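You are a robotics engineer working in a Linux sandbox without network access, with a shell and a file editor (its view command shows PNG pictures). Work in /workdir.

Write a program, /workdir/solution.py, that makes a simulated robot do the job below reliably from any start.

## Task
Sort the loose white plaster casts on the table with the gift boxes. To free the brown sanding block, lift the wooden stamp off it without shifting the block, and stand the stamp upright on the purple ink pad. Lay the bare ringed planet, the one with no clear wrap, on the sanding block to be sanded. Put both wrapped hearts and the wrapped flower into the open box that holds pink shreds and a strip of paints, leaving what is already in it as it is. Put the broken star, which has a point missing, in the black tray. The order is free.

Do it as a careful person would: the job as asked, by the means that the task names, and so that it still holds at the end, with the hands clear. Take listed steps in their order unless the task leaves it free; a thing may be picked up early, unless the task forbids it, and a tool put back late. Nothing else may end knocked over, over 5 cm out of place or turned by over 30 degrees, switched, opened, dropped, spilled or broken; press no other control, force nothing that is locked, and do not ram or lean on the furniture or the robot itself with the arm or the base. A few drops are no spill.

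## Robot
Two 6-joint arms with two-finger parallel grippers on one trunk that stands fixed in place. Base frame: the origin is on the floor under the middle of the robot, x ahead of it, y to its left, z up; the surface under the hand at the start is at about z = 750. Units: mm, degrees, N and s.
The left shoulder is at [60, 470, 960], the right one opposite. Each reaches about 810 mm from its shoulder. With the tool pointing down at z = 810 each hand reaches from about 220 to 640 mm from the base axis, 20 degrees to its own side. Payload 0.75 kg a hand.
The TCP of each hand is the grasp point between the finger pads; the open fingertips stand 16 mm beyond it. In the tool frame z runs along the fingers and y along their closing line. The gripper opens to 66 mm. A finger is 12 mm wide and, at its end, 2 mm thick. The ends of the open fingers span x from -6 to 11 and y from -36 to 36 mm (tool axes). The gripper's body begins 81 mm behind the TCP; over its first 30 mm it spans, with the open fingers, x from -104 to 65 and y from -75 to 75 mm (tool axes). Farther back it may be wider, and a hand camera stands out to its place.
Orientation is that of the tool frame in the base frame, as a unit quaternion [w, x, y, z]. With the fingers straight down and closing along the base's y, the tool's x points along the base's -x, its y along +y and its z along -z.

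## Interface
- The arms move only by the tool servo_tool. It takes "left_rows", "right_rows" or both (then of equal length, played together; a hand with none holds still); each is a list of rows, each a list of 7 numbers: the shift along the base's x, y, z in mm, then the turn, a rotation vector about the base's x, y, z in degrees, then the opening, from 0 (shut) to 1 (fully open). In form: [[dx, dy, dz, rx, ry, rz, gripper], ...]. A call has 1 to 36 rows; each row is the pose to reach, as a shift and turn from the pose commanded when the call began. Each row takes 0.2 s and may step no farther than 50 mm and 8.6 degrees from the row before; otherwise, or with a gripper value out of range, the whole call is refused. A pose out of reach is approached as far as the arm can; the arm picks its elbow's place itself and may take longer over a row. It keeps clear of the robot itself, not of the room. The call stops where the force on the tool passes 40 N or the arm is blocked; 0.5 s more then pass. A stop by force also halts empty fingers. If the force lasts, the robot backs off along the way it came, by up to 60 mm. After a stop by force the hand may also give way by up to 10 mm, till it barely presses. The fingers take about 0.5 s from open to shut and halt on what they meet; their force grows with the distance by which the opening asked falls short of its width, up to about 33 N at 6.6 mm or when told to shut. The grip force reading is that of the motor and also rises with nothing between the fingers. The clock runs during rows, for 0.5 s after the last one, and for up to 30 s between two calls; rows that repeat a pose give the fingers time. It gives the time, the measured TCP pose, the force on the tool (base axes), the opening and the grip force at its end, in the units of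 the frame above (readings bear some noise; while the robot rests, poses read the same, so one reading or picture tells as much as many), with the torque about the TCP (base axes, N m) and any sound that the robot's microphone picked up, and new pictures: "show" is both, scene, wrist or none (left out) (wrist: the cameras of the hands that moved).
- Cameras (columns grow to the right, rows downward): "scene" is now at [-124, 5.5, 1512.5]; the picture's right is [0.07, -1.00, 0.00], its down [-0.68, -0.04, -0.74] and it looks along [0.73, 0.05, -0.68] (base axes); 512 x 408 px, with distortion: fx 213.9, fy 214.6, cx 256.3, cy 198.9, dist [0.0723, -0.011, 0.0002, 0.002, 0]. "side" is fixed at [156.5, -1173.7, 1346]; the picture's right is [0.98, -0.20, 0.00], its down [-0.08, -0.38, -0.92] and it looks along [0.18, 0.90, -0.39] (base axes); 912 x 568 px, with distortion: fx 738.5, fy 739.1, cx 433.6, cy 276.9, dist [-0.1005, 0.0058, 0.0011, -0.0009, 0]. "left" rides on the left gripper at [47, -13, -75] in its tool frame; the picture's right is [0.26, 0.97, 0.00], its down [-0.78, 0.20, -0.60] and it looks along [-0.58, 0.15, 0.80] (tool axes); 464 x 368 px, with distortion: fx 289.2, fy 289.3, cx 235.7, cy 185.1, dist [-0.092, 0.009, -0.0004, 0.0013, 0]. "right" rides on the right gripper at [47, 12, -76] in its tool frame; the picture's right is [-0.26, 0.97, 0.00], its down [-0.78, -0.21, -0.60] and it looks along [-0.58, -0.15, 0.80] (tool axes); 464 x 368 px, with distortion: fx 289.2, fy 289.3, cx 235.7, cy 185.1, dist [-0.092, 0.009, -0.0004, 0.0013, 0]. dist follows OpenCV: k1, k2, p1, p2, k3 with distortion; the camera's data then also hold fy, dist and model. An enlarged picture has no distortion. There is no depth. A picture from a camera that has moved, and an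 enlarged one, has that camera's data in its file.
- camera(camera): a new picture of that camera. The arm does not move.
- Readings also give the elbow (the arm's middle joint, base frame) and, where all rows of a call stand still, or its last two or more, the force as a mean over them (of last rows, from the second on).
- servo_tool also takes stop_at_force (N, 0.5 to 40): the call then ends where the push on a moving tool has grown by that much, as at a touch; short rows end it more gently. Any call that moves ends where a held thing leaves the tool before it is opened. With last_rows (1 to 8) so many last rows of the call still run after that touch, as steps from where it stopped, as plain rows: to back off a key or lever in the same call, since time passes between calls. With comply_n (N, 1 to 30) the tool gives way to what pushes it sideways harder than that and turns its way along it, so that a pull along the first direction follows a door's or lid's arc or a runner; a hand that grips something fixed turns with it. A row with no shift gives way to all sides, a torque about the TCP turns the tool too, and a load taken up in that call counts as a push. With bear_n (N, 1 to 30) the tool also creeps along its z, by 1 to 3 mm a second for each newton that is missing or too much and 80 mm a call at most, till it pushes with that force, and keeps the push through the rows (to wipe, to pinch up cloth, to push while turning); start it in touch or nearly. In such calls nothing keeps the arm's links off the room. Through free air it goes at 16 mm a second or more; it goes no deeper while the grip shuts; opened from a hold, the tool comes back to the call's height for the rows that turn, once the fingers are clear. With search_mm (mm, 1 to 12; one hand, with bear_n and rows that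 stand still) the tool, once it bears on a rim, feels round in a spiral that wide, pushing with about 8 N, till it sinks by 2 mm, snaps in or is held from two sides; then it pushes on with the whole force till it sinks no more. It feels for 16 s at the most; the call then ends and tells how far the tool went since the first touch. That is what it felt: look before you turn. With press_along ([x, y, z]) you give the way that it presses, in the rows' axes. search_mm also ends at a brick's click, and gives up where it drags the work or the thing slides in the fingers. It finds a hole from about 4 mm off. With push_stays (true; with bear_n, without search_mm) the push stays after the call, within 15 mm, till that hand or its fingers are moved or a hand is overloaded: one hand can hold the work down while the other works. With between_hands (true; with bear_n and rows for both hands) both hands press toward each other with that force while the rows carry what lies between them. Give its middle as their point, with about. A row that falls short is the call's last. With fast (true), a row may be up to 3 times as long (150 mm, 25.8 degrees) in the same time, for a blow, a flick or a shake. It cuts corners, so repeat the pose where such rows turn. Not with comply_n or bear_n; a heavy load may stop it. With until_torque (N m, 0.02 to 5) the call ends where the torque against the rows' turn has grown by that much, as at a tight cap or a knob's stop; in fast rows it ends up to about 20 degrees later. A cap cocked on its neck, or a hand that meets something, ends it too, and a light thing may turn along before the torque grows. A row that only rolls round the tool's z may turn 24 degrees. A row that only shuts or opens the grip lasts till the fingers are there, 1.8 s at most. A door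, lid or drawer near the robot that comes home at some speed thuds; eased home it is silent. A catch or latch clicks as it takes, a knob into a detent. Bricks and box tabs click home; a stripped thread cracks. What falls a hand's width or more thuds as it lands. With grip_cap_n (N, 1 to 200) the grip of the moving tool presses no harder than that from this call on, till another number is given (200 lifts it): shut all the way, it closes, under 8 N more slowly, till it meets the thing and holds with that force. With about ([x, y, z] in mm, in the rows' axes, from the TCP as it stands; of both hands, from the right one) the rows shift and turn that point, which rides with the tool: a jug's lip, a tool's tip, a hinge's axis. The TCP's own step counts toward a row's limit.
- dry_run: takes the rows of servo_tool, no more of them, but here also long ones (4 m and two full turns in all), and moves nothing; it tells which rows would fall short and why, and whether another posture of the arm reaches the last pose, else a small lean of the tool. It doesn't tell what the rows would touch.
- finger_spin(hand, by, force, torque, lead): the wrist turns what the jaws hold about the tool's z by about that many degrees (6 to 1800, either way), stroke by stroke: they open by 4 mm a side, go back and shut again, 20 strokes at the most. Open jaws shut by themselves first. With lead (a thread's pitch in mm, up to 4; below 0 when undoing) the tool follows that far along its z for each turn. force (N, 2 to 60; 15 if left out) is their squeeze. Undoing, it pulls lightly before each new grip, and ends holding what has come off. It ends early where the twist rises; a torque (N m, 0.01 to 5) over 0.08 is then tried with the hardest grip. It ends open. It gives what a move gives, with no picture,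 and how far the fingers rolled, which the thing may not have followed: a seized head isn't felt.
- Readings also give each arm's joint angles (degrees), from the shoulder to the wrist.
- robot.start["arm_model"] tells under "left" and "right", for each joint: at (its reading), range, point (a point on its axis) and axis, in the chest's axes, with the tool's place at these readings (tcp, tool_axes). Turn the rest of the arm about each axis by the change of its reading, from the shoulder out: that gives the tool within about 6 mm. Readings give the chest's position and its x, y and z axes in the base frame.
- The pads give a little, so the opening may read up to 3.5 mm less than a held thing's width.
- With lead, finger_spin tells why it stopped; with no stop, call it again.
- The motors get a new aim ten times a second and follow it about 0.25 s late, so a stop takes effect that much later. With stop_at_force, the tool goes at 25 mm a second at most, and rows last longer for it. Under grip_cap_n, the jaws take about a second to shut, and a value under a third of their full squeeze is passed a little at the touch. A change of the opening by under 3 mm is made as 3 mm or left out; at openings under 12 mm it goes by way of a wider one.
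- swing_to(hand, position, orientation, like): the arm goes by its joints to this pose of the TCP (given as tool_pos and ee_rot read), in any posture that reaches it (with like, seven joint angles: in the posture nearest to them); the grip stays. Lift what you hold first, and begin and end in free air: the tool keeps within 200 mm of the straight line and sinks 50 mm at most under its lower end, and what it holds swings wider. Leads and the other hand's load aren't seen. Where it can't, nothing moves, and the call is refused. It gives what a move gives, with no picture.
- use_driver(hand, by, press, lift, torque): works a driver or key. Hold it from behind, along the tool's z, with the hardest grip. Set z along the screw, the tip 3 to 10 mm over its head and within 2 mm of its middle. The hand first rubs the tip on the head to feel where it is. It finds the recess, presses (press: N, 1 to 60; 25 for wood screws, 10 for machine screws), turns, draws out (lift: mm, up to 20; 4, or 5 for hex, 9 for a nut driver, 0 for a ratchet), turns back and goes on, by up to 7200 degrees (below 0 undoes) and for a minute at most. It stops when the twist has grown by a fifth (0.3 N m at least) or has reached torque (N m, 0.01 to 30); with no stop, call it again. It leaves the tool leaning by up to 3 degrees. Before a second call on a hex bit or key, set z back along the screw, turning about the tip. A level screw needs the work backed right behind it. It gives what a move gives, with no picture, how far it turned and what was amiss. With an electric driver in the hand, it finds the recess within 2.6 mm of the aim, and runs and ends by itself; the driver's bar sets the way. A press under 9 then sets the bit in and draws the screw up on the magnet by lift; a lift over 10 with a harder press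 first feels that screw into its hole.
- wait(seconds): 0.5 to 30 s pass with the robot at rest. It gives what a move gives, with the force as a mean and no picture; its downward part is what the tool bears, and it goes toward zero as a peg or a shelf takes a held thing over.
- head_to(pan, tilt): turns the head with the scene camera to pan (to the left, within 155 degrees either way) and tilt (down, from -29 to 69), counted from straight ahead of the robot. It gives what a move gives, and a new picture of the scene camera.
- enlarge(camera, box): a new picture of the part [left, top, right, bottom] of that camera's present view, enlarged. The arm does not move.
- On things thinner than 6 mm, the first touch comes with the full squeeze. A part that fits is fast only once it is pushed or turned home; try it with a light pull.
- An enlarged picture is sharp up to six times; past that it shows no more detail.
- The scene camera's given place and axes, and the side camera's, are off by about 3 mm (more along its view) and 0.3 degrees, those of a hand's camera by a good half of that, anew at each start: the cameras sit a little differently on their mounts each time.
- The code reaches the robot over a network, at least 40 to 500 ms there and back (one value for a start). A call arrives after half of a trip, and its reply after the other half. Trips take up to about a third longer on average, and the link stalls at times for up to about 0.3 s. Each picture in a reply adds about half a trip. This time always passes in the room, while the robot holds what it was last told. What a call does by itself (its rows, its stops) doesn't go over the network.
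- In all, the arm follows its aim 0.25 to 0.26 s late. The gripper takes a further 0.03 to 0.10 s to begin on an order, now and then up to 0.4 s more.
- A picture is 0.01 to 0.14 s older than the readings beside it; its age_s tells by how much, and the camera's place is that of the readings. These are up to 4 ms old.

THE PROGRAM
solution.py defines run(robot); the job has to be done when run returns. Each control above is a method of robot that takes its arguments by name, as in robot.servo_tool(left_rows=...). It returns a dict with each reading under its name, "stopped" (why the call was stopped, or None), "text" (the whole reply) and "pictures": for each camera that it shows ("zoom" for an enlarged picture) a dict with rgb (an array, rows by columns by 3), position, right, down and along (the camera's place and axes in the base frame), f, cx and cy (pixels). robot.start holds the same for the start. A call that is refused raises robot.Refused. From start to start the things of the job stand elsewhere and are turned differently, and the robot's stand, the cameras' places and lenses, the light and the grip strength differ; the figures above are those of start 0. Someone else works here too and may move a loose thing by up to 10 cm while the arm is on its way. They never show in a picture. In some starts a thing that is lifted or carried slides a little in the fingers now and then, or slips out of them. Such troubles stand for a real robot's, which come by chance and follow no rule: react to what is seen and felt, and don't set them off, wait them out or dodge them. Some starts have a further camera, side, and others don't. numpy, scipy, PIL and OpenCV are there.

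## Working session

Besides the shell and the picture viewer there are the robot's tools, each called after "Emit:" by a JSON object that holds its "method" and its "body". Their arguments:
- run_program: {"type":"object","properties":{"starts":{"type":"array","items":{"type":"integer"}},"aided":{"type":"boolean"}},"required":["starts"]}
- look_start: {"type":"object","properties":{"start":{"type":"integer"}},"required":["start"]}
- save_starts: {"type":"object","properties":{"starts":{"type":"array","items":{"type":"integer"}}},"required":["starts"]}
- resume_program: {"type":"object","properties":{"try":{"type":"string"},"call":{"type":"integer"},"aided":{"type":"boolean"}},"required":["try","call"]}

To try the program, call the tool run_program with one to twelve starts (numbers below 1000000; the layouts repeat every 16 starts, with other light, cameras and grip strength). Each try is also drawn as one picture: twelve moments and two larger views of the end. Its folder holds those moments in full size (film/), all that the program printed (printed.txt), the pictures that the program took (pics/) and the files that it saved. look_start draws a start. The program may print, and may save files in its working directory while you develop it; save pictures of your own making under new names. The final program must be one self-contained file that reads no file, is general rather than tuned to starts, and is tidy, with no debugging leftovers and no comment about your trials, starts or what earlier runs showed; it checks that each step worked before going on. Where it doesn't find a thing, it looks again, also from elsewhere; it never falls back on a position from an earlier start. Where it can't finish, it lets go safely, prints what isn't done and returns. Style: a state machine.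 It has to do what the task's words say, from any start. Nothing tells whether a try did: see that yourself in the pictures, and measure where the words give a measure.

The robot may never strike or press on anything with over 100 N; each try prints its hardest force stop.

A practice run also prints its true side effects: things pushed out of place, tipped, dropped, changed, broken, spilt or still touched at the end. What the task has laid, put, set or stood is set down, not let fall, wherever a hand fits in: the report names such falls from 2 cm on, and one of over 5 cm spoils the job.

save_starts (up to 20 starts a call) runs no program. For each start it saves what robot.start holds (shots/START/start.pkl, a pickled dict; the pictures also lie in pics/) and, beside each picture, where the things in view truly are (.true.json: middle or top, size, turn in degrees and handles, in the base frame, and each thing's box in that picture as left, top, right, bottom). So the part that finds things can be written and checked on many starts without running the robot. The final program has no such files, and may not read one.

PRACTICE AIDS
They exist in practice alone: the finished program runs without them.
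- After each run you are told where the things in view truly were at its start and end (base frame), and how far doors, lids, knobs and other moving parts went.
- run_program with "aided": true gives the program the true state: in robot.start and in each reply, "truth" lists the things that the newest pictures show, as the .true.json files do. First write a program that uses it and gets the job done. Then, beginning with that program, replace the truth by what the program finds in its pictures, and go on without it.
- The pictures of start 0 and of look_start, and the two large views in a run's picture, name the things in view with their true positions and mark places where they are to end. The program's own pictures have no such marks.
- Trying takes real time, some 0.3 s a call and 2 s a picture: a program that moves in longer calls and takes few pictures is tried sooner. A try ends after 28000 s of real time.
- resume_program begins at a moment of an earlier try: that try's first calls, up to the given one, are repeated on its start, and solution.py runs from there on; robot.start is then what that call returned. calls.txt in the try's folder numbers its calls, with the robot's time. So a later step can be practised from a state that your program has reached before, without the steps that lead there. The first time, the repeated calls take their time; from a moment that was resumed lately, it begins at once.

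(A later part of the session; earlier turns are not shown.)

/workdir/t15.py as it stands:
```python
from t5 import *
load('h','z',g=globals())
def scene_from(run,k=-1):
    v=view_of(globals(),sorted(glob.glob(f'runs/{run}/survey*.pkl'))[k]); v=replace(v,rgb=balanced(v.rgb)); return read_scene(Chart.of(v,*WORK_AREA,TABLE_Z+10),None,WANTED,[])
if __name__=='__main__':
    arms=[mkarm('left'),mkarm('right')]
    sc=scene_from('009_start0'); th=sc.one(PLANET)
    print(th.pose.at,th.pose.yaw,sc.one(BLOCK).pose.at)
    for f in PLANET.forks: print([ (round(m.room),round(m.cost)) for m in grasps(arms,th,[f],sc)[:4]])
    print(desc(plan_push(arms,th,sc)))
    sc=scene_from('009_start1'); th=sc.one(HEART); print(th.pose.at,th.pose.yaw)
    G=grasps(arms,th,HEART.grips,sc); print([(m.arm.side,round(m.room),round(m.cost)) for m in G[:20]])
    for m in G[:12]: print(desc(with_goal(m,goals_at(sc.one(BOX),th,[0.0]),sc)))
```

```bash
cd /workdir; cat src/d_things.py; cat src/e_find.py
```

```text
# --------------------------------------------------------------------------
# What the things look like and how they can be held
# --------------------------------------------------------------------------

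def ring(radius, count=36):
    """A closed outline; the radius is a number or a function of the angle in radians."""
    angles = np.linspace(0, 2 * np.pi, count, endpoint=False)
    return np.stack([np.cos(angles), np.sin(angles)], axis=1) * np.c_[radius(angles) if callable(radius) else radius]


def oblong(length, width, corner=2.0):
    arc = ring(corner, 16) @ turn_about(2, 11.25)[:2, :2].T
    return arc + np.sign(arc) * [length / 2 - corner, width / 2 - corner]


def mirrored(half):
    return np.array(half + [(-x, y) for x, y in reversed(half) if x], float)


def layers(outline, profile):
    """Level slices through a body, from an outline and its (height, scale) profile."""
    heights, scales = np.transpose(profile)
    levels = np.linspace(heights[0], heights[-1], int(np.ceil((heights[-1] - heights[0]) / 2)) + 1)
    return [np.c_[outline * np.interp(z, heights, scales), np.full(len(outline), z)] for z in levels]


@dataclass(frozen=True)
class Solid:
    """A box whose upright edges are rounded."""
    pose: Pose
    half: np.ndarray
    rounding: float = 0.0

    @staticmethod
    def upright(frame, x, y, half_x, half_y, rounding, bottom, top):
        middle = frame @ Pose.level(x, y, (bottom + top) / 2, 0)
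        return Solid(middle, np.array([half_x, half_y, (top - bottom) / 2]), rounding)

    def distance(self, points):
        """From the points to the surface; below zero inside."""
        beyond = np.abs(self.pose.to_local(points)) - self.half + [self.rounding, self.rounding, 0]
        x, y, z = np.moveaxis(beyond, -1, 0)
        flat = np.hypot(np.maximum(x, 0), np.maximum(y, 0)) + np.minimum(np.maximum(x, y), 0) - self.rounding
        return np.hypot(np.maximum(flat, 0), np.maximum(z, 0)) + np.minimum(np.maximum(flat, z), 0)

    def outlines(self):
        outline = oblong(*2 * self.half[:2], max(self.rounding, 0.1))
        return [self.pose.to_base(points) for points in layers(outline, [(-self.half[2], 1.0), (self.half[2], 1.0)])]


@dataclass(frozen=True)
class Grip:
    """A way to hold a thing, in its own frame."""
    at: tuple           # the point midway between the two contacts
    across: float       # direction of the closing line
    width: float
    opening: float
    depth: float = 12.0  # where along the tool's z the pads touch
    cost: float = 0.0

    def hand(self, flip, lean):
        """The hand's pose; at any lean its fingertips come equally low."""
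        axes = hand_axes(self.across - 90 + flip, lean)
        rise = 6 * abs(axes[2, 0]) - (17 - self.depth) * (1 + axes[2, 2])
        ahead = 4 * axes[:, 2] * [1, 1, 0]      # leaning pads reach a cast's foot with their rear corners
        return Pose(self.at + rise * UP + ahead - axes @ [2.5, 0, self.depth], axes)


@dataclass(frozen=True, eq=False)
class Kind:
    name: str
    colour: str         # a key of colour_shares
    slices: list        # the part of it that shows in that colour
    period: float       # the turn after which it looks the same
    core: float         # radius of a disc that its colour about fills
    solids: list        # x, y, half length, half width, rounding, bottom, top
    grips: list = field(default_factory=list)
    forks: list = field(default_factory=list)   # places of the parted fingers from which they can push it along

    @property
    def height(self):
        return max(solid[-1] for solid in self.solids)


WRAPPED = [(1, 1.0), (12, 1.0), (16, 0.86), (19, 0.6)]
HEART = Kind("heart", "plaster",
             layers(mirrored([(0, -28.5), (6, -23), (19, -10), (27, -1), (30.5, 6), (31, 12), (29, 19), (24, 24.5),
                              (17, 27), (9, 26), (0, 22.5)]), WRAPPED), 360, 20,
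             [(15, 11, 17, 17, 17, 0, 20), (-15, 11, 17, 17, 17, 0, 20), (0, -1, 20, 20, 20, 0, 20),
              (0, -20, 8, 8, 8, 0, 18)],
             [Grip((6 * side, 4 + off / 6, 5), 90 - side * (46 + off), 55, 66, cost=abs(off) / 2)
              for side in (-1, 1) for off in (-7, 0, 7)])
FLOWER = Kind("flower", "plaster", layers(ring(lambda a: 27.4 + 1.7 * np.cos(6 * a), 72), WRAPPED), 60, 20,
              [(0, 0, 29, 29, 29, 0, 20)], [Grip((0, 0, 5), across, 53, 66) for across in (30, 90, 150)])
STAR = Kind("broken star", "plaster",
            layers(np.array([(0, -15.7), (22.3, -26.5), (19.3, -2), (36.5, 15), (28, 17.5), (16.7, 13.5), (6.3, 19),
                             (-3.7, 15), (-14.2, 18.7), (-25.7, 15.5), (-37, 16), (-19.7, -2), (-22.7, -26.5)]),
                   [(2, 1.0), (10, 1.0), (15, 0.84), (18, 0.6)]), 360, 20,
            [(0, -3, 21, 22, 3, 0, 18), (0, 12, 36, 7, 5, 0, 16)],
            [Grip((0, -4, 5), 90, 43, 62)])
PLANET = Kind("planet", "plaster",
              layers(ring(22.7), [(7, 1.0), (13, 1.0), (17, 0.85), (20, 0.6)])
              + layers(ring(1.0) * [38, 11.5], [(7, 1.0), (11, 1.0), (14, 0.85)]), 180, 20,
              [(0, 0, 23, 23, 23, 0, 20), (0, 0, 38, 8, 8, 0, 14)],
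              [Grip((0, 0, 5), across, 46, 62) for across in (90, 76, 104)],
              [Grip((0, side * y, 5), across, 54, 66, cost=17 - y + abs(across) / 3)
               for side in (-1, 1) for y in (13, 15, 17) for across in (-6, 0, 6)])
STAMP = Kind("stamp", "smooth tan",
             layers(oblong(59, 29), [(25, 1.0)])
             + layers(ring(1.0), [(26, 7), (42, 5.5), (52, 10.5), (62, 13.5), (70, 12.5), (78, 9.3)]), 180, 10,
             [(0, 0, 30.5, 15.5, 1, 0, 25), (0, 0, 15, 15, 15, 25, 78)],
             [Grip((0, 0, 65), across, 27, 60, -3) for across in range(0, 180, 15)])
BLOCK = Kind("sanding block", "tan", layers(oblong(109, 62, 3), [(31, 1.0)]), 180, 42, [(0, 0, 55, 31, 3, 0, 31)])
PAD = Kind("ink pad", "purple", layers(oblong(87, 55), [(14, 1.0)]), 180, 34, [(0, 0, 47, 32, 2, 0, 14.5)])
SPONGE = Kind("sponge", "green", layers(oblong(94, 66, 6), [(32, 1.0)]), 180, 44, [(0, 0, 47, 33, 5, 0, 32)])
TRAY = Kind("black tray", "black", layers(oblong(148, 104, 11), [(23, 1.0)]), 180, 55,
            [(0, side * 48, 74, 4, 0, 0, 24) for side in (-1, 1)]
            + [(side * 70, 0, 4, 52, 0, 0, 24) for side in (-1, 1)])
BOX = Kind("open box", "paints", layers(oblong(108, 222), [(0, 1.0), (55, 1.0)]), 360, 0,
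           [(side * 52, 0, 2, 111, 0, 0, 56) for side in (-1, 1)]
           + [(0, side * 107, 54, 4, 0, 0, 56) for side in (-1, 1)]
           + [(0, 0, 52, 105, 0, 0, 38), (27, 0, 14, 86, 10, 0, 50)])
CASTS = (HEART, FLOWER, STAR, PLANET)
TRAY_FLOOR = 4.0
BOX_SLOTS = (-63.0, 63.0, 0.0)      # places along the box for one cast each
BOX_FILL = 40.0                     # height of what already lies there
PAINT_POTS = {"pink": -71.0, "orange": -42.5, "grass": -14.0, "yellow": 14.5, "blue": 72.0}
PAINT_ROW, PAINT_TOP = 26.5, 50.0


def lid_of(box):
    """The open lid with its side flaps and tuck flap, from the pose of the box."""
    lid = box @ Pose(np.array([54.0, 0.0, 55.0]), turn_about(1, 25.0))
    return ([Solid.upright(lid, 0, 0, 2, 108, 0, 0, 108), Solid.upright(box, 97, 0, 4, 108, 0, 150, 203)]
            + [Solid.upright(lid, -18, side * 112, 18, 5, 0, 12, 100) for side in (-1, 1)]
            + [Solid.upright(box, 76, side * 111, 22, 4, 0, 150, 198) for side in (-1, 1)])


def stacks_behind(box):
    """The stacked gift boxes against which the open box stands."""
    frame = Pose.level(*box.at, 0.0)
    return [Solid.upright(frame, 330, 190, 228, 300, 0, 0, 228), Solid.upright(frame, 330, -230, 225, 125, 0, 0, 172),
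            Solid.upright(frame, 200, 422, 122, 58, 0, 168, 228), Solid.upright(frame, 200, 307, 104, 58, 0, 168, 228)]


def is_on_table(point, box, margin=0.0):
    """Whether the point lies that far inside the edge of the table that the open box stands on."""
    x, y, _ = point - box.at
    return x > margin - 40 and margin - 775 < y < 520 - 4 * margin


def before_table(box, mm=70.0):
    """What lies that far or farther before the middle of the open box, which stands at the table's edge."""
    return Solid.upright(Pose.level(*box.at, 0.0), -mm - 120, 0, 120, 1000, 0, 0, 2)


@dataclass(frozen=True, eq=False)
class Thing:
    """A thing where it was seen; its frame lies under its middle."""
    kind: Kind
    pose: Pose
    score: float = 1.0

    def outlines(self):
        return [self.pose.to_base(points) for points in self.kind.slices]

    def solids(self):
        return [Solid.upright(self.pose, *solid) for solid in self.kind.solids]

    def covers(self, point, margin=0.0):
        """Whether the point lies over the thing, that far inside its edge."""
        half = np.abs(np.concatenate(self.kind.slices)[:, :2]).max(axis=0)
        return bool((np.abs(self.pose.to_local(point)[:2]) < half - margin).all())
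# --------------------------------------------------------------------------
# Finding things by colour and outline
# --------------------------------------------------------------------------

SEEN = 0.4      # the least score of a match
SURE = 0.5      # of a cast that may lie anywhere, since other white things resemble it
STILL = 0.25    # and of one that only confirms where a thing was


def ramp(values, zero, one):
    return np.clip((values - zero) / (one - zero), 0, 1)


def disc_mean(image, radius):
    return cv2.filter2D(image, -1, np.float32(disc(radius) / disc(radius).sum()))


def colour_shares(chart):
    """How far each pixel has each colour, from 0 to 1."""
    red, green, blue = np.moveaxis(np.log(blur(chart.rgb, 0.6) + 2), -1, 0)
    warm, yellow = red - green, green - blue
    rough = ramp(np.abs(green - cv2.medianBlur(green, 5)), 0, 0.05)
    smooth = ramp(blur(rough, 1.6), 0.5, 0.3)
    shares = {
        "plaster": ramp(blue, 3.85, 4.95) * ramp(red - blue, 0.55, 0.3),
        "tan": ramp(warm, 0.06, 0.13) * ramp(yellow, 0.17, 0.27) * ramp(blur(green, 1.2), 4.2, 4.55),
        "smooth tan": ramp(warm, 0.06, 0.15) * ramp(yellow - warm, -0.04, 0.04) * ramp(green, 3.5, 3.9) * smooth,
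        "bright tan": ramp(warm, 0.06, 0.15) * ramp(yellow, 0.17, 0.27) * ramp(green, 4.2, 4.5) * smooth,
        "purple": ramp(-yellow, 0.15, 0.33) * ramp(warm, 0.03, 0.14) * ramp(green, 4.7, 4.4),
        "green": ramp(-warm, 0.15, 0.35) * ramp(yellow, 0.05, 0.2),
        "black": ramp(red - blue, 0.42, 0.14) * ramp(green, 4.6, 4.1),
        "pink": ramp(warm, 0.55, 0.7) * ramp(-yellow, 0.4, 0.55),
        "orange": ramp(warm, 0.45, 0.6) * ramp(yellow, 0.7, 0.9) * ramp(red, 4.6, 4.9),
        "grass": ramp(-warm, 0.8, 1.0) * ramp(yellow, 0.2, 0.35),
        "yellow": ramp(warm, 0.3, 0.2) * ramp(yellow, 0.8, 1.1) * ramp(green, 4.6, 4.9),
        "blue": ramp(-yellow, 0.45, 0.6) * ramp(-warm, 0.6, 0.9),
        "rough": rough,
        "glare": ramp(np.minimum(np.minimum(red, green), blue), 4.3, 4.9),
    }
    return {name: (share * chart.seen).astype(np.float32) for name, share in shares.items()}


def silhouette(chart, outlines, shape, offset=0.0, scale=1):
    mask = np.zeros(shape, np.uint8)
    for points in outlines:
        pixels = np.clip((chart.pixels(points) - offset) * scale, -3e4, 3e4)
        cv2.fillPoly(mask, [np.round(pixels * 16).astype(np.int32)], 1, shift=4)
    return mask


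def best_of(things, least):
    return max((thing for thing in things if thing.score >= least), key=lambda thing: thing.score, default=None)


class Finder:
    """Looks for things in one chart."""

    def __init__(self, chart, least_shown=0.7):
        self.chart = chart
        self.least_shown = least_shown      # an outline of which a smaller share is in view scores less
        self.shares = colour_shares(chart)
        self.clear = chart.seen.astype(np.float32)
        self.free = self.clear.copy()

    def mask(self, solids):
        outlines = [outline for solid in solids for outline in solid.outlines()]
        return cv2.dilate(silhouette(self.chart, outlines, self.clear.shape), disc(1)) > 0

    def skip(self, solids):
        """From now on, looks for nothing on these bodies."""
        self.free[self.mask(solids)] = 0

    def hide(self, things):
        """Takes these things, and no others, to hide the edges of what is looked for."""
        self.clear = np.float32(self.chart.seen & ~self.mask(solid for thing in things for solid in thing.solids()))

    def spots(self, colour, radius, least, count):
        """The pixels round which a disc is filled best by the colour."""
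        share = self.shares[colour] * self.free
        if colour == "plaster":
            share = cv2.morphologyEx(share, cv2.MORPH_OPEN, disc(4))
        fill = disc_mean(share, int(radius))
        fill += 0.2 * blur(fill, radius / 2)
        found = []
        while len(found) < count and fill.max() > least:
            found.append(cv2.minMaxLoc(fill)[3])
            cv2.circle(fill, found[-1], int(2.2 * radius), 0, -1)
        return np.array(found, float).reshape(-1, 2)

    def edge(self, thing):
        """Pixels along the thing's silhouette and the outward directions there."""
        outlines = thing.outlines()
        pixels = self.chart.pixels(np.concatenate(outlines))
        corner = pixels.min(axis=0) - 3
        mask = silhouette(self.chart, outlines, (np.ptp(pixels, axis=0)[::-1] * 2 + 14).astype(int), corner, 2)
        contours, _ = cv2.findContours(mask, cv2.RETR_EXTERNAL, cv2.CHAIN_APPROX_NONE)
        loops = [contour[:, 0] / 2 + corner for contour in contours]
        line = np.concatenate(loops)
        along = unit(np.concatenate([np.roll(loop, -4, axis=0) - np.roll(loop, 4, axis=0) for loop in loops]))
        keep = np.linspace(0, len(line), 90, endpoint=False).astype(int)
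        return line[keep], along[keep, ::-1] * [-1, 1]

    def match(self, thing, reach, step):
        """The thing shifted to where its silhouette meets the most contrast."""
        line, outward = self.edge(thing)
        steps = np.arange(-reach, reach + 1e-6, step)
        shifts = np.stack(np.meshgrid(steps, steps), axis=-1).reshape(-1, 1, 2)
        share, depth = self.shares[thing.kind.colour], 1.0 + step / 2
        inside, outside = line - depth * outward + shifts, line + depth * outward + shifts
        known = sample(self.clear, outside)
        contrast = np.tanh(2.5 * (sample(share, inside) - sample(share, outside)))
        scores = (contrast * known).sum(axis=1) / np.maximum(known.sum(axis=1), self.least_shown * len(line))
        best = np.argmax(scores - 0.002 * np.linalg.norm(shifts[:, 0], axis=1))
        middle = thing.pose.at + UP * thing.kind.slices[len(thing.kind.slices) // 2][0, 2]
        moved = self.chart.points(self.chart.pixels(middle) + shifts[best, 0], middle[2]) - middle
        return Thing(thing.kind, thing.pose.shifted(moved), float(scores[best]))

    def fit(self, thing, reach, swing):
        """The best match within a reach (mm) and a swing (degrees) of the thing."""
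        for step, turn in ((2.0, 8.0), (1.0, 3.0), (0.5, 1.0)):
            turns = np.arange(-np.floor(swing / turn), np.floor(swing / turn) + 1) * turn
            thing = max((self.match(replace(thing, pose=thing.pose.nudged([0, 0, 0, 0, 0, by])), reach, step)
                         for by in turns), key=lambda found: found.score)
            reach, swing = 1.5 * step, 0.75 * turn
        return thing

    def fit_at(self, kind, pixel, z, rise, reach):
        """The best match of a kind standing at height z, of which a spot that much higher was seen."""
        x, y, _ = self.chart.points(pixel, z + rise)
        return self.fit(Thing(kind, Pose.level(x, y, z, 0.0)), reach, kind.period / 2)

    def unless_lace(self, cast):
        """The cast, scoring less if its inside has the fine pattern of lace."""
        inside = cv2.erode(silhouette(self.chart, cast.outlines(), self.clear.shape), disc(3))
        return replace(cast, score=cast.score - 0.15 * ramp(cv2.mean(self.shares["rough"], inside)[0], 0.36, 0.5))

    def pot_radius(self):
        return round(10.5 * (self.chart.eye[2] - self.chart.corner[2]) / (self.chart.eye[2] - TABLE_Z - PAINT_TOP))

    def pots(self):
        """The spots that look like paint pots: their places along the strip, and where they are seen."""
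        return [(along, self.chart.points(pixel, TABLE_Z + PAINT_TOP)[:2])
                for colour, along in PAINT_POTS.items() for pixel in self.spots(colour, self.pot_radius(), 0.55, 3)]

    def refit_box(self, box):
        """The box shifted to where its paint pots put it; it scores nothing if those that should show don't."""
        expected = {along: box.pose.to_base([PAINT_ROW, along, PAINT_TOP]) for along in PAINT_POTS.values()}
        shifts = [at - expected[along][:2] for along, at in self.pots()]
        shifts = [shift for shift in shifts if np.linalg.norm(shift) < 20]
        if shifts:
            return Thing(BOX, box.pose.shifted([*np.median(shifts, axis=0), 0]))
        shown = sample(cv2.erode(self.clear, disc(14)), self.chart.pixels(list(expected.values())))
        return replace(box, score=float(shown.sum() < 1.5))

    def whiteness(self, box):
        """How much of each slot of the box is filled by plain white plaster."""
        plain = self.shares["plaster"] * ramp(blur(self.shares["rough"], 1.6), 0.55, 0.35)
        pixels = self.chart.pixels(box.pose.to_base([[-10, slot, BOX_FILL + 15] for slot in BOX_SLOTS]))
        return dict(zip(BOX_SLOTS, sample(disc_mean(plain, 22), pixels)))

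    def box(self):
        """The open box, told by the row of paint pots in it, some of whose lids may glare."""
        glare = 0.8 * cv2.morphologyEx(self.shares["glare"], cv2.MORPH_TOPHAT, disc(self.pot_radius() + 5))
        fills = {along: disc_mean(np.maximum(self.shares[colour], glare), self.pot_radius())
                 for colour, along in PAINT_POTS.items()}
        yaws, boxes = np.arange(-45, 45, 0.25), []
        directions = turn_about(2, yaws)[..., 1]
        for first, at in self.pots():
            rows = {along: [*at, TABLE_Z + PAINT_TOP] + directions * (along - first) for along in fills}
            scores = np.mean([sample(fills[along], self.chart.pixels(rows[along])) for along in fills], axis=0)
            pose = Pose.level(*at, TABLE_Z, yaws[scores.argmax()]) @ Pose.level(-PAINT_ROW, -first, 0, 0)
            boxes.append(Thing(BOX, pose, float(scores.max())))
        return best_of(boxes, 0.45)


@dataclass
class Scene:
    """What one survey showed."""
    stacks: list
    things: list
    whiteness: dict

    def all(self, kind):
        return [thing for thing in self.things if thing.kind is kind]

    def one(self, kind):
        return next(iter(self.all(kind)), None)

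    def add(self, thing):
        if thing:
            self.things.append(thing)

    def has_one_like(self, thing):
        """Whether a thing of that kind, or for a cast any cast, already lies in about that place."""
        return any(np.linalg.norm(thing.pose.at - other.pose.at) < 35 for other in self.things
                   if other.kind is thing.kind or {other.kind, thing.kind} <= set(CASTS))

    def replaced(self, thing, new):
        return replace(self, things=[new if other is thing else other for other in self.things])

    def support(self, point):
        """The thing that a cast or the stamp at this point stands on; None for the table."""
        return next((thing for thing in self.things
                     if thing.kind in (BLOCK, PAD, SPONGE, TRAY) and thing.covers(point)), None)

    def is_soft(self, point):
        return any(sponge.covers(point) for sponge in self.all(SPONGE))

    def floor(self, point):
        support = self.support(point)
        return TABLE_Z + (0.0 if support is None else TRAY_FLOOR if support.kind is TRAY else support.kind.height)

    def screens(self, z):
        """The things that may hide the edges of one that stands at height z."""
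        return [thing for thing in self.things if thing.kind is BOX or thing.kind in (BLOCK, SPONGE) and z == TABLE_Z]

    def solids(self, without=None):
        solids = self.stacks + [solid for thing in self.things if thing is not without for solid in thing.solids()]
        return solids + [solid for box in self.all(BOX) for solid in lid_of(box.pose)]


def standing_at(finder, scene, kinds, pixel, rise, reach):
    """Matches of the kinds on each support on which they could show at that pixel."""
    for z in {scene.floor(finder.chart.points(pixel, TABLE_Z + height + rise)) for height in (0, 15, 31)}:
        finder.hide(scene.screens(z))
        matches = (finder.fit_at(kind, pixel, z, rise, reach) for kind in kinds)
        yield from (thing for thing in matches if scene.floor(thing.pose.at) == z)


def read_scene(chart, earlier, wanted, phantoms):
    """The things in a chart, no more of a kind than wanted, or None without the box."""
    finder = Finder(chart)
    box, known = finder.box(), earlier and earlier.one(BOX)
    if known and (box is None or np.linalg.norm(box.pose.at - known.pose.at) < 3):
        box = known
    if box is None:
        return None
    scene = Scene(earlier.stacks if earlier else stacks_behind(box.pose), [box], finder.whiteness(box))
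    finder.skip(box.solids() + [before_table(box.pose)] + [solid for thing in phantoms for solid in thing.solids()])
    knobs = finder.spots("bright tan", STAMP.core, 0.5, 8)
    finder.skip(scene.stacks + lid_of(box.pose)[:1])
    for kind in (BLOCK, PAD, SPONGE, TRAY):
        spots = finder.spots(kind.colour, kind.core, 0.3, 4)
        fits = [finder.fit_at(kind, pixel, TABLE_Z, kind.height, 20) for pixel in spots]
        stayed = [finder.match(thing, 1.5, 0.5) for thing in (earlier.all(kind) if earlier else [])]
        scene.add(best_of(fits + [replace(thing, score=thing.score + 0.08) for thing in stayed], SEEN))
    scene.add(best_of((stamp for pixel in knobs for stamp in standing_at(finder, scene, [STAMP], pixel, 68, 12)), SEEN))
    matches = [list(map(finder.unless_lace, standing_at(finder, scene, CASTS, pixel, 10, 12)))
               for pixel in finder.spots("plaster", 20, 0.65, 22)]
    casts = sorted(filter(None, (best_of(found, SURE) for found in matches)), key=lambda cast: -cast.score)
    tilted = (cast for found in matches for cast in found for tray in scene.all(TRAY)
              if cast.kind is STAR and tray.covers(cast.pose.at))    # on the tray's wall it fits its outline badly
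    for cast in filter(None, casts + [best_of(tilted, STILL)]):
        is_wanted = len(scene.all(cast.kind)) < wanted[cast.kind]
        if is_wanted and is_on_table(cast.pose.at, box.pose) and not scene.has_one_like(cast):
            scene.add(cast)
    return scene
```

```bash
cd /workdir; cat src/f_arm.py; cat src/z_debug.py
```

```text
# --------------------------------------------------------------------------
# Learning where a hand truly is, from the table's pattern in its pictures
# --------------------------------------------------------------------------

PATCH = 11


def texture(chart):
    """The chart's fine pattern, freed of brightness and contrast."""
    seen = chart.seen.astype(np.float32)
    grey = np.log(chart.rgb.mean(axis=-1).clip(0) + 12)

    def mean(image, sigma):
        return blur(image * seen, sigma) / (blur(seen, sigma) + 1e-6)

    fine = mean(grey, 0.9) - mean(grey, 5)
    return np.float32(fine / np.sqrt(mean(fine * fine, 6) + 0.015 ** 2) * seen)


def sharp_peak(scores):
    """Where the scores peak, to a fraction of a step; None if the peak is low, at the border or a ridge."""
    a, b = np.unravel_index(scores.argmax(), scores.shape)
    if scores[a, b] < 0.6 or min(a, b) == 0 or max(a, b) == len(scores) - 1:
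        return None
    near = scores[a - 1:a + 2, b - 1:b + 2]
    twist = (near[0, 0] + near[2, 2] - near[0, 2] - near[2, 0]) / 4
    bend = np.array([[np.diff(near[:, 1], 2)[0], twist], [twist, np.diff(near[1], 2)[0]]])
    if np.linalg.eigvalsh(bend).max() > -0.015 / scores[a, b] ** 2:
        return None
    return [a, b] - np.linalg.solve(bend, [near[2, 1] - near[0, 1], near[1, 2] - near[1, 0]]) / 2


class Surface:
    """A level surface as the head camera saw it: the table, or the top of a thing with the given outline."""

    def __init__(self, view, solids, outline=None):
        if outline is None:
            self.chart = Chart.of(view, *WORK_AREA, TABLE_Z + 0.5)
        else:
            self.chart = Chart.of(view, outline.min(axis=0)[:2] - 60, outline.max(axis=0)[:2] + 60, outline[0, 2])
        z, shape = self.chart.corner[2], self.chart.seen.shape
        higher = [points for solid in solids for points in solid.outlines() if points[0, 2] > z + (outline is not None)]
        self.bare = cv2.erode(np.uint8(self.chart.seen & (silhouette(self.chart, higher, shape) == 0)), disc(6))
        if outline is not None:
            self.bare &= silhouette(self.chart, [outline], shape)
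        self.texture = texture(self.chart)

    def matches(self, view, reach):
        """Points of the surface, each with the point that seems to lie there in the view, sought within a reach."""
        corner, size = self.chart.corner, np.array(self.bare.shape)
        first = np.clip(view.pose.at[:2] - 260 - corner[:2], 0, size - 100).astype(int)
        last = np.minimum(first + 520, size)
        chart = Chart.of(view, corner[:2] + first, corner[:2] + last, corner[2])
        window = np.s_[first[0]:last[0], first[1]:last[1]]
        mine, known, wide = texture(chart), self.texture[window], PATCH + reach
        usable = cv2.erode(np.uint8(chart.seen), disc(PATCH + 3)) & self.bare[window]
        for i, j in np.argwhere(usable[wide:-wide:7, wide:-wide:7]) * 7 + wide:
            scores = cv2.matchTemplate(known[i - wide:i + wide + 1, j - wide:j + wide + 1],
                                       mine[i - PATCH:i + PATCH + 1, j - PATCH:j + PATCH + 1], cv2.TM_CCOEFF_NORMED)
            peak = sharp_peak(scores)
            if peak is not None:
                yield chart.corner + [*(peak - reach + [i, j]), 0], chart.corner + [i, j, 0]


class TableMap:
    """The surfaces by which a hand's camera tells where it is."""

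    def __init__(self, view, scene):
        self.view = replace(view, rgb=blur(view.rgb, 3))
        solids = scene.solids() + [before_table(scene.one(BOX).pose, 26)]
        tops = [thing.outlines()[-1] for thing in scene.things if thing.kind in (BLOCK, PAD, SPONGE)]
        self.surfaces = [Surface(view, solids, outline) for outline in [None] + tops]

    def matches(self, view, reach):
        """Points on the surfaces and the pixels at which the view shows them."""
        pairs = np.reshape([pair for surface in self.surfaces for pair in surface.matches(view, reach)], (-1, 2, 3))
        return pairs[:, 0], view.project(pairs[:, 1])

    def colours(self, points):
        return sample(self.view.rgb, self.view.project(points))


class Calibration:
    """A Kalman filter over an arm's joint offsets, the shift of its base and the seat of its camera."""
    START = np.array([2, 1.5, 2, 4, 3, 3, 6, 6, 3, 1.5, 1.5, 1.5, 0.2, 0.2, 0.2])
    DRIFT = np.array([0.1, 0.1, 0.1, 0.3, 0.3, 0.3, 0.4, 0.4, 0.4, 0, 0, 0, 0, 0, 0])

    def __init__(self, side):
        self.side = side
        self.state = np.zeros(15)
        self.spread = np.diag(self.START ** 2)
        self.gains = []     # for each picture learnt from, what scales its colours to those of the survey
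        self.low = 0.0      # how much lower than the pictures say the fingertips were felt to be
        self.random = np.random.default_rng(0)

    def hand(self, joints):
        return forward(self.side, joints + self.state[:6]).shifted(self.state[6:9] - self.low * UP)

    def joints(self, poses):
        """The joint readings at which the hand truly has these poses."""
        at, axes = np.array([pose.at for pose in poses]), np.array([pose.axes for pose in poses])
        return inverse(self.side, at - self.state[6:9] + self.low * UP, axes) - self.state[:6]

    def corrected(self, view, joints, state=None):
        state = self.state if state is None else state
        seat = forward(self.side, joints).inverse() @ view.pose
        return replace(view, pose=forward(self.side, joints + state[:6]).shifted(state[6:9]) @ seat.nudged(state[9:]))

    def learn(self, view, joints, table):
        """Updates the filter from a picture; nothing changes unless enough of the table agrees."""
        spread, state = self.spread + np.diag(self.DRIFT ** 2), self.state

        def change(slopes, misses, noise):
            slopes = slopes.reshape(-1, 15)
            posterior = np.linalg.inv(np.linalg.inv(spread) + slopes.T @ slopes / noise ** 2)
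            return posterior @ slopes.T @ misses.ravel() / noise ** 2, posterior

        for reach in (18, 3) if self.gains else (42, 10, 3):
            guess = self.corrected(view, joints, state)
            points, pixels = table.matches(guess, reach)
            if len(points) < 15:
                return False
            expected = guess.project(points)
            slopes = np.stack([(self.corrected(view, joints, state + step).project(points) - expected) / 0.01
                               for step in np.eye(15) * 0.01], axis=-1)
            misses = pixels - expected + slopes @ (state - self.state)
            agree, tolerance = np.zeros(len(points), bool), 1.6 + reach / 14
            for _ in range(400 if reach > 8 else 60):
                few = self.random.choice(len(points), 3, replace=False)
                step, _ = change(slopes[few], misses[few], 0.7)
                if step @ np.linalg.solve(spread, step) < 30:
                    agree = max(agree, np.linalg.norm(misses - slopes @ step, axis=1) < tolerance, key=np.sum)
            if agree.sum() < 15:
                return False
            step, posterior = change(slopes[agree], misses[agree], np.sqrt(agree.sum() / 15))
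            state = self.state + step
        if agree.sum() < 20 or agree.mean() < 0.5:
            return False
        self.state, self.spread = state, posterior
        mine = sample(blur(np.nan_to_num(view.rgb), 4), pixels[agree])
        self.gains.append(np.median(np.nan_to_num(table.colours(points[agree])) / (mine + 0.5), axis=0))
        self.last = len(points), agree.sum()  # DEBUG
        return True


# --------------------------------------------------------------------------
# Driving an arm
# --------------------------------------------------------------------------

FULL_OPENING = 66.0
GRIP_FORCE = 30.0
LEAST_WRIST_BEND = 9.0
STRETCHED_ELBOW = 55.0
JOINT_STEP = 7.0
MOST_ROWS = 36
FEEL_STEP = 2.0


def finger_points(gap):
    """Points on the edges of each finger, in the tool frame."""
    points = []
    for z in (17, 11, 4, -4, -13, -24, -37, -50, -62):
        back, front = (np.interp(z, [-55, -50, 17], ends) for ends in ([-19, -25, -3.5], [19, 29, 8.5]))
        thickness = min(2 + 0.42 * (17 - z), 28)
        points += itertools.product((back, (back + front) / 2, front), (gap / 2, gap / 2 + thickness), [z])
    return np.array([points, np.multiply(points, [1, -1, 1])])


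def sag_and_play(side, joints):
    """How far gravity turns each joint from its command, and how far friction lets it trail."""
    elbow, wrist, tcp, _ = chain(side, np.asarray(joints)[..., None, :] + np.r_[np.eye(6), np.zeros((1, 6))])
    heights = (0.92 * elbow + 0.84 * wrist + tcp)[..., 2] / 1000
    sag = np.degrees(heights[..., :6] - heights[..., 6:]) * [0, 1.32, 0.86, 2.58, 0.36, 0]
    return sag, [0.15, 0.4, 0.25, 0.19, 0.26, 0.21] + np.abs(sag) * [0, 0.51, 0.3, 0, 0, 0]


class Arm:
    """Moves one arm along joint paths, leading each joint by what friction and gravity hold it back."""

    def __init__(self, robot, side):
        self.robot, self.side = robot, side
        self.calibration = Calibration(side)
        self.opening = FULL_OPENING
        self.failures = []      # the grasps of moves that went wrong
        self.read(robot.start)
        self.guess_command(1.0)

    def read(self, reply):
        w, x, y, z = reply[self.side + "_ee_rot"]
        at = np.array(reply[self.side + "_tool_pos"], float)
        self.joints = inverse(self.side, at, Rotation.from_quat([x, y, z, w]).as_matrix())
        self.gap, self.force = reply[self.side + "_finger_gap"], np.array(reply[self.side + "_force"])

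    def guess_command(self, share):
        """Takes the commanded pose, which no reading gives, to lie that share of the sag above the measured one."""
        self.command = forward(self.side, self.joints + share * sag_and_play(self.side, self.joints)[0])
        self.free_moves = 0

    @property
    def pose(self):
        return self.calibration.hand(self.joints)

    def joints_for(self, poses):
        """Joint readings for the poses; NaN where one is beyond reach or the wrist is too straight."""
        joints = self.calibration.joints(poses)
        good = ((joints > JOINT_LOW + 3) & (joints < JOINT_HIGH - 3)).all(axis=1)
        good &= (joints[:, 4] > LEAST_WRIST_BEND) & (joints[:, 2] > 12)
        return np.where(good[:, None], joints, np.nan)

    def servo(self, commands, **options):
        """Commands the poses in turn, in steps that the robot takes, and rests at the last.

        With the elbow stretched, friction alone can read as a blow, so the arm goes on after such a stop.
        """
        poses, pardons = commands + commands[-1:], 2
        while poses:
            poses = [pose for a, b in zip([self.command] + poses, poses) for pose in a.line_to(b, 48, 8.2)]
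            rows = [[*self.command.step_to(pose).tolist(), self.opening / FULL_OPENING] for pose in poses[:MOST_ROWS]]
            reply = self.robot.servo_tool(**{self.side + "_rows": rows}, **options)
            self.read(reply)
            stopped = reply["stopped"] or ("it fell short" if "short" in reply["text"] else None)
            if not stopped:
                self.command, poses = poses[len(rows) - 1], poses[len(rows):]
                continue
            self.guess_command(0.7)
            by_force = re.search(r"row (\d+).*the force", stopped)
            if not (by_force and pardons and self.joints[2] < STRETCHED_ELBOW and abs(self.force[2]) < 15):
                raise Trouble(f"the {self.side} arm was stopped: {stopped}")
            poses, pardons = poses[int(by_force.group(1)) - 1:], pardons - 1

    def run(self, path, free=True):
        """Goes through the joint readings. A miss in free air corrects the idea of the commanded pose."""
        sags, plays = sag_and_play(self.side, [self.joints, *path])
        lead = np.nan_to_num(inverse(self.side, self.command.at, self.command.axes) - self.joints - sags[0])
        trail, before, aims = np.clip(lead / plays[0], -1, 1), self.joints, []
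        for joints, sag, play in zip(path, sags[1:], plays[1:]):
            moves = np.abs(joints - before) > 0.04
            trail, before = np.where(moves, np.sign(joints - before), trail), np.where(moves, joints, before)
            aims.append(joints + sag + trail * play)
        self.servo([forward(self.side, aim) for aim in aims])
        if free:
            self.free_moves += 1
            gain = max(1 / self.free_moves, 0.3)
            self.command = forward(self.side, aims[-1] + gain * np.clip(self.joints - path[-1], -1.5, 1.5))

    def feel_down(self, lowest):
        """Sinks in small steps till the hand bears on something; tells whether it did above that height."""
        idle = 15.0
        for _ in range(18):
            if self.force[2] > max(idle + 5, 11):
                debug_feel(self, lowest, "touch")  # DEBUG
                return True
            if self.pose.at[2] < lowest + FEEL_STEP / 2:
                break
            idle = min(idle, self.force[2])
            debug_feel(self, lowest)  # DEBUG
            self.servo([self.command.shifted(-FEEL_STEP * UP)])
        debug_feel(self, lowest, "none")  # DEBUG
        return False

    def ease_up(self, mm):
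        """Takes the load off what the hand bears on, and rises by about so much."""
        goal = self.pose.shifted(mm * UP)
        self.run(self.line(goal), free=False)
        for _ in range(4):
            if self.pose.at[2] > goal.at[2] - 0.7:
                break
            self.servo([self.command.shifted(1.5 * UP)])

    def line(self, *poses, mm=8.0):
        """The joint path along straight lines through the poses, with a pause at each corner."""
        corners = [self.pose, *poses]
        stops = [pose for a, b in zip(corners, corners[1:]) for pose in [a, *a.line_to(b, mm)]]
        path = [self.joints]
        for joints in self.calibration.joints(stops[1:]):
            step = np.abs(joints - path[-1]).max()
            if not step < 60:
                raise Trouble(f"the {self.side} arm can't follow a straight line there")
            path += list(np.linspace(path[-1], joints, int(step / JOINT_STEP) + 2)[1:])
        return np.array(path[1:])

    def set_fingers(self, opening):
        self.opening = float(np.clip(opening, 0, FULL_OPENING))
        try:
            self.servo([self.command], grip_cap_n=GRIP_FORCE)
        except Trouble:     # a stop halts the fingers, too
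            self.servo([self.command], grip_cap_n=GRIP_FORCE)

    def look(self, table):
        """The hand camera's view without the fingers, after learning from it where the hand is."""
        view = View.of(self.robot.camera(camera=self.side)["pictures"][self.side])
        rgb = np.float32(view.rgb)
        for finger in finger_points(self.gap):
            pixels = view.project(forward(self.side, self.joints).to_base(finger))
            cv2.fillConvexPoly(rgb, cv2.convexHull(np.int32(pixels[pixels[:, 0] > -9999])), (np.nan,) * 3)
        self.calibration.learn(replace(view, rgb=rgb), self.joints, table)
        gain = np.median(self.calibration.gains or [1.0], axis=0)
        return self.calibration.corrected(replace(view, rgb=rgb * gain), self.joints)
np.set_printoptions(precision=1, suppress=True, linewidth=200)
COUNT = itertools.count()
CALLS = [0, 0.0]


def note(*words):
    with open("debug.txt", "a") as file:
        print(*words, file=file)


def debug_state(state):
    if state.__name__ in ("choose", "recover", "finish"):
        note("[%s call %d t %.0f]" % (state.__name__, *CALLS))


def debug_trouble(trouble):
    import traceback
    note("TROUBLE", trouble, "call", CALLS[0], "" if isinstance(trouble, Trouble) else traceback.format_exc())


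def debug_draw(chart, things, name, scale=1):
    image = np.ascontiguousarray(np.clip(chart.rgb, 0, 255).astype(np.uint8)[..., ::-1])
    image = cv2.resize(image, None, fx=scale, fy=scale, interpolation=cv2.INTER_CUBIC)
    for thing in things:
        mask = silhouette(chart, thing.outlines(), image.shape[:2], -0.5 + 0.5 / scale, scale)
        cv2.drawContours(image, cv2.findContours(mask, cv2.RETR_EXTERNAL, cv2.CHAIN_APPROX_NONE)[0], -1, (0, 255, 0), 1)
    cv2.imwrite(f"d{next(COUNT):02d}_{name}.jpg", image[::-1, ::-1])


def debug_scene(job, view):
    import pickle
    note("scene:", "; ".join("%s %.0f %.0f %.0f y%.0f s%.2f" % (t.kind.name.split()[-1], *t.pose.at, t.pose.yaw, t.score) for t in job.scene.things))
    if view is not None:
        pickle.dump((view.rgb.astype(np.float16), view.pose.at, view.pose.axes, view.focal, view.centre), open(f"survey{next(COUNT):02d}.pkl", "wb"))
        debug_draw(Chart.of(view, *WORK_AREA, TABLE_Z + 10), job.scene.things, "scene")


TEST = ""


def debug_blind(scene):
    if scene and "blind" in TEST:
        scene.things = [t for t in scene.things if t.kind not in (STAR, FLOWER, STAMP)]


def debug_search(job, view):
    seen = job.read(view)
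    note("  searched:", "; ".join("%s %.0f %.0f %.0f y%.0f s%.2f" % (t.kind.name.split()[-1], *t.pose.at, t.pose.yaw, t.score) for t in seen.things[1:]), "| missing", [k.name for k in job.missing()])
    debug_draw(Chart.of(view, *WORK_AREA, TABLE_Z + 10), seen.things, "search")


def debug_cal(arm, across):
    note("  cal", arm.side, across, len(arm.calibration.gains), getattr(arm.calibration, "last", None), arm.calibration.state[:9])


FELT = []


def debug_feel(arm, lowest, end=None):
    FELT.append("%.1f/%.0f" % (arm.pose.at[2] - lowest, arm.force[2]))
    if end:
        note("  feel", *FELT, end)
        FELT.clear()


def debug_move(job):
    m = job.move
    g = m.grasp; z = g.axes[:, 2]; yaw = np.degrees(np.arctan2(-g.axes[0, 1], g.axes[1, 1])); q = m.arm.joints_for([g])[0]
    lean = np.degrees(np.arcsin(z @ [np.cos(np.radians(yaw)), np.sin(np.radians(yaw)), 0]))
    w = 'PUSH' if not m.way else 'up%d bk%d tip%d' % (m.way[0].at[2] - max(m.goal.pose.at[2], m.thing.pose.at[2]), m.way[0].at[0] - m.way[1].at[0], round(np.degrees(np.arccos(min(1, m.way[2].axes[2, 2])))))
    note('MOVE %s%s: %s y%d l%d q5=%d room%.0f turn%d %s slot %s cost%.0f to %s' % ("" if m.target else "PRE ", m.thing.kind.name, m.arm.side, round(yaw), round(lean), q[4], m.room, round(wrap(m.goal.pose.yaw - m.thing.pose.yaw)), w, m.goal.slot, m.cost, m.goal.pose.at))


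def debug_look(job, finder, thing, found):
    arm = job.move.arm
    note("  look", thing.kind.name, "shift", (found.pose.at - thing.pose.at)[:2], "turn %.0f score %.2f" % (wrap(found.pose.yaw - thing.pose.yaw), found.score), "pics", len(arm.calibration.gains), "call", CALLS[0])
    debug_draw(finder.chart, [found], "look", 2)


def debug_at(arm, pose, what, show=None):
    note("  %s miss" % what, pose.step_to(arm.pose), "gap %.1f f %.0f" % (arm.gap, arm.force[2]))
    if show:
        arm.robot.camera(camera=arm.side)


class Logged:
    def __init__(self, robot):
        self.robot, self.start, self.Refused = robot, robot.start, robot.Refused

    def __getattr__(self, name):
        def call(**options):
            import pickle
            reply = getattr(self.robot, name)(**options)
            CALLS[:] = CALLS[0] + 1, reply.get("time_s", CALLS[1])
            if reply.get("stopped") or "short" in reply["text"] or "sound" in reply["text"] or "heard" in reply["text"]:
                note("  !! call", CALLS[0], " | ".join(line for line in reply["text"].split("\n") if not line.startswith(("left_", "right_", "chest", "head")))[:300], reply.get("stopped"))
            with open("log.pkl", "ab") as file:
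                pickle.dump((CALLS[0], name, options, {k: v for k, v in reply.items() if k != "pictures"}), file)
            return reply
        return call


if "fork" in TEST:
    plain_errand, FORKED = plan_errand, set()

    def plan_errand(arms, thing, target, scene, free_slots, may_prepare):
        if thing.kind in (HEART, FLOWER, STAR) and thing.kind not in FORKED:
            move = plan_push(arms, thing, scene)
            if move:
                FORKED.add(thing.kind)
                return move
        return plain_errand(arms, thing, target, scene, free_slots, may_prepare)


if "sponge" in TEST:
    plain_errands = Job.errands
    Job.errands = lambda job: [(t, g) for t, g in plain_errands(job) if t.kind is HEART and t.pose.at[1] < g.pose.at[1]]


if "rim" in TEST:
    plain_errands, plain_set_down, DROPPED = Job.errands, Job.set_down, []
    Job.errands = lambda job: [(t, g) for t, g in plain_errands(job) if t.kind is STAR]

    def set_down(job):
        move, arm = job.move, job.move.arm
        if DROPPED or not move.target:
            return plain_set_down(job)
        DROPPED.append(1)
        rng = np.random.default_rng(int(abs(job.robot.start["left_tool_pos"][1]) * 10))
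        tray = move.target
        half = np.abs(np.concatenate(tray.outlines()) - tray.pose.at).max(axis=0)[:2]
        off = rng.choice([-22, -14, 12, 20])
        by = [-(half[0] - 3 + off), rng.uniform(-25, 10) * 1.0, 0] if rng.random() < 0.7 else [rng.uniform(-20, 0), -(half[1] - 3 + off), 0]
        note("FORCED DROP", by, off)
        end = move.goal.pose.shifted(np.array(by) + 28 * UP) @ move.hold
        arm.run(arm.line(end.shifted(10 * UP), end, mm=8), free=False)
        return job.release
    Job.set_down = set_down
```

```bash
cd /workdir; ls runs | tail -60 | tr '\n' ' '; echo; grep -h "look open box" runs/02[0-9]*/debug.txt runs/03*/debug.txt 2>/dev/null | awk '{$1=$1};1' | cut -c1-90 | tail -70; cat t45.py
```

```text
019_start3 020_start5 020_start9 021_start108 021_start109 021_start110 021_start111 021_start112 021_start113 021_start114 021_start115 021_start116 021_start117 021_start118 021_start119 022_start109 022_start110 022_start114 022_start117 023_start120 023_start121 023_start122 023_start123 023_start124 023_start125 024_start117 025_start117 026_start124 026_start126 026_start127 026_start128 026_start129 026_start130 027_start131 027_start132 027_start133 027_start134 027_start135 027_start136 028_start136 029_start0 029_start1 029_start2 029_start3 029_start4 029_start5 030_start137 030_start138 030_start139 030_start140 030_start141 030_start142 030_start143 030_start144 030_start145 030_start146 031_start141 031_start143 031_start145 032_start143 
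look open box shift [ 1.3 11.7] turn 0 score 1.00 pics 5 call 44
look open box shift [4.9 4.8] turn 0 score 1.00 pics 6 call 175
look open box shift [0. 0.] turn 0 score 1.00 pics 8 call 223
look open box shift [ 2.8 -0.6] turn 0 score 1.00 pics 6 call 46
look open box shift [-0.3 -0.2] turn 0 score 1.00 pics 5 call 178
look open box shift [2.4 0.7] turn 0 score 1.00 pics 7 call 234
look open box shift [0. 0.] turn 0 score 1.00 pics 6 call 44
look open box shift [3.6 1.1] turn 0 score 1.00 pics 4 call 181
look open box shift [3.6 1.4] turn 0 score 1.00 pics 5 call 208
look open box shift [-1.3 0.7] turn 0 score 1.00 pics 5 call 44
look open box shift [2.4 0.6] turn 0 score 1.00 pics 5 call 200
look open box shift [2. 2.3] turn 0 score 1.00 pics 7 call 261
look open box shift [ 3.6 -0.2] turn 0 score 1.00 pics 5 call 45
look open box shift [-6.4 2.2] turn 0 score 1.00 pics 6 call 198
look open box shift [4.3 3.9] turn 0 score 1.00 pics 8 call 248
look open box shift [ 4.5 -0.5] turn 0 score 1.00 pics 6 call 45
look open box shift [-0. 2.1] turn 0 score 1.00 pics 4 call 178
look open box shift [0. 0.] turn 0 score 1.00 pics 5 call 206
look open box shift [4.3 2.1] turn 0 score 1.00 pics 6 call 45
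look open box shift [2.2 0.3] turn 0 score 1.00 pics 6 call 45
look open box shift [0. 0.] turn 0 score 1.00 pics 4 call 188
look open box shift [5.1 1.3] turn 0 score 1.00 pics 7 call 263
look open box shift [2.9 0.2] turn 0 score 1.00 pics 5 call 167
look open box shift [ 2.1 -1.6] turn 0 score 1.00 pics 7 call 226
look open box shift [5.7 6.8] turn 0 score 1.00 pics 4 call 45
look open box shift [0. 0.] turn 0 score 1.00 pics 5 call 189
look open box shift [-3.8 -1.5] turn 0 score 1.00 pics 7 call 243
look open box shift [1.6 3.6] turn 0 score 1.00 pics 5 call 44
look open box shift [0. 0.] turn 0 score 1.00 pics 7 call 199
look open box shift [1.9 3.1] turn 0 score 1.00 pics 9 call 237
look open box shift [4. 1.] turn 0 score 1.00 pics 6 call 45
look open box shift [4. 3.8] turn 0 score 1.00 pics 4 call 180
look open box shift [6.3 3.5] turn 0 score 1.00 pics 7 call 253
look open box shift [0.8 5.8] turn 0 score 1.00 pics 5 call 44
look open box shift [0. 0.] turn 0 score 1.00 pics 6 call 177
look open box shift [ 2.3 -2.1] turn 0 score 1.00 pics 7 call 208
look open box shift [3. 0.3] turn 0 score 1.00 pics 5 call 45
look open box shift [1.1 4.6] turn 0 score 1.00 pics 5 call 177
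look open box shift [0. 0.] turn 0 score 1.00 pics 6 call 208
look open box shift [ 2.6 10.2] turn 0 score 1.00 pics 5 call 45
look open box shift [-5.5 0. ] turn 0 score 1.00 pics 6 call 173
look open box shift [2. 5.2] turn 0 score 1.00 pics 8 call 222
look open box shift [-2.1 1.8] turn 0 score 1.00 pics 5 call 44
look open box shift [1.3 2.3] turn 0 score 1.00 pics 5 call 180
look open box shift [4.1 3.5] turn 0 score 1.00 pics 5 call 217
look open box shift [-0.2 -1. ] turn 0 score 1.00 pics 5 call 45
look open box shift [5.1 6.2] turn 0 score 1.00 pics 4 call 177
look open box shift [ 2.3 -0.9] turn 0 score 1.00 pics 5 call 207
look open box shift [3. 3.7] turn 0 score 1.00 pics 6 call 45
look open box shift [ 2.3 -1.7] turn 0 score 1.00 pics 5 call 185
look open box shift [ 1.2 -0.9] turn 0 score 1.00 pics 7 call 242
look open box shift [1.9 7.4] turn 0 score 1.00 pics 5 call 44
look open box shift [0. 0.] turn 0 score 1.00 pics 7 call 183
look open box shift [2.2 4.4] turn 0 score 1.00 pics 8 call 229
look open box shift [ 6.1 -1.1] turn 0 score 1.00 pics 6 call 46
look open box shift [0. 0.] turn 0 score 1.00 pics 4 call 180
look open box shift [5.1 2.1] turn 0 score 1.00 pics 7 call 256
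look open box shift [2.4 4.2] turn 0 score 1.00 pics 5 call 44
look open box shift [6.7 4.3] turn 0 score 1.00 pics 4 call 168
look open box shift [0. 0.] turn 0 score 1.00 pics 5 call 197
look open box shift [-1.1 -2.5] turn 0 score 1.00 pics 5 call 44
look open box shift [0. 0.] turn 0 score 1.00 pics 4 call 205
look open box shift [1.8 2. ] turn 0 score 1.00 pics 6 call 260
look open box shift [4.7 8.9] turn 0 score 1.00 pics 5 call 44
look open box shift [ 9.1 10. ] turn 0 score 1.00 pics 4 call 179
look open box shift [0. 0.] turn 0 score 1.00 pics 5 call 210
look open box shift [8.4 7.9] turn 0 score 1.00 pics 8 call 293
look open box shift [ 5.8 -2.7] turn 0 score 1.00 pics 5 call 45
look open box shift [0. 0.] turn 0 score 1.00 pics 5 call 172
look open box shift [8.1 4.1] turn 0 score 1.00 pics 8 call 244
# offline: whole job planned on truth scenes; shows box carries with their room and overhang
from t15 import *
rng=np.random.default_rng(int(os.environ.get('SEED',0)))
def noisy(t):
    if t.kind in (BOX,): return t
    return replace(t,pose=t.pose.nudged(np.r_[rng.normal(0,1.2,2),0,0,0,rng.normal(0,2.5)]))
def info(m,sc):
    if not m.way: return ''
    P=[p for a,b in zip(m.way,m.way[1:]) for p in [a,*a.line_to(b,4,3)]]; H=[p@m.hold for p in P]
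    S=sc.solids(without=m.thing)+ROBOT+[TABLE]; pts=loaded_points(m,m.grip.width); b=sc.one(BOX).pose
    rel=np.array([p.at-b.at for p in P]); out=np.abs(rel[:,1])>95
    return ' tip%d hand%.0f low%.0f xout%.0f xin%.0f q5min%.0f'%(round(np.degrees(np.arccos(min(1,m.way[2].axes[2,2])))),clearances(H,hand_points(m.grip.width),S).min(),clearances(H,pts[pts[:,2]>-25],S).min(),rel[out,0].min() if out.any() else 99,rel[:,0].min(),m.arm.joints_for(H)[:,4].min())
def mkjob(sc):
    r=R(); r.start={}
    for side,y in (('left',520),('right',-520)): r.start.update({side+'_ee_rot':[0,0,1,0],side+'_tool_pos':[290,y,1080],side+'_finger_gap':66,side+'_force':[0,0,0]})
    job=Job(r); job.scene=sc; job.searches=9; return job
debug_move=lambda j:None
def whole(job,only=None):
    o=[]
    while job.choose()==job.approach:
        m=job.move; o.append('%s%s%s %s'%('' if m.target else 'PRE ',m.thing.kind.name[-5:],'S' if m.thing.pose.at[2]>770 else '',re.sub(r' q4=\S+','',desc(m)))+info(m,job.scene))
        if m.goal.slot is not None: job.boxed[m.goal.slot]=m.thing.kind; job.scene.things.remove(m.thing)
        else: job.scene=job.scene.replaced(m.thing,replace(m.thing,pose=m.goal.pose))
    return o
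if __name__=='__main__':
  for s in map(int,sys.argv[1:]):
    sc=scene_of(s); sc.things=[noisy(t) for t in sc.things]
    job=mkjob(sc); t0=time.time(); o=whole(job)
    print(s,'box',sc.one(BOX).pose.at[:2],'%.0fs'%(time.time()-t0),'LEFT',[t.kind.name for t,_ in job.errands()],'\n   '+'\n   '.join(x for x in o if os.environ.get('ALL') or 'heart' in x or 'lower' in x or float(x.split('cost')[1].split()[0])>28),flush=True)
```

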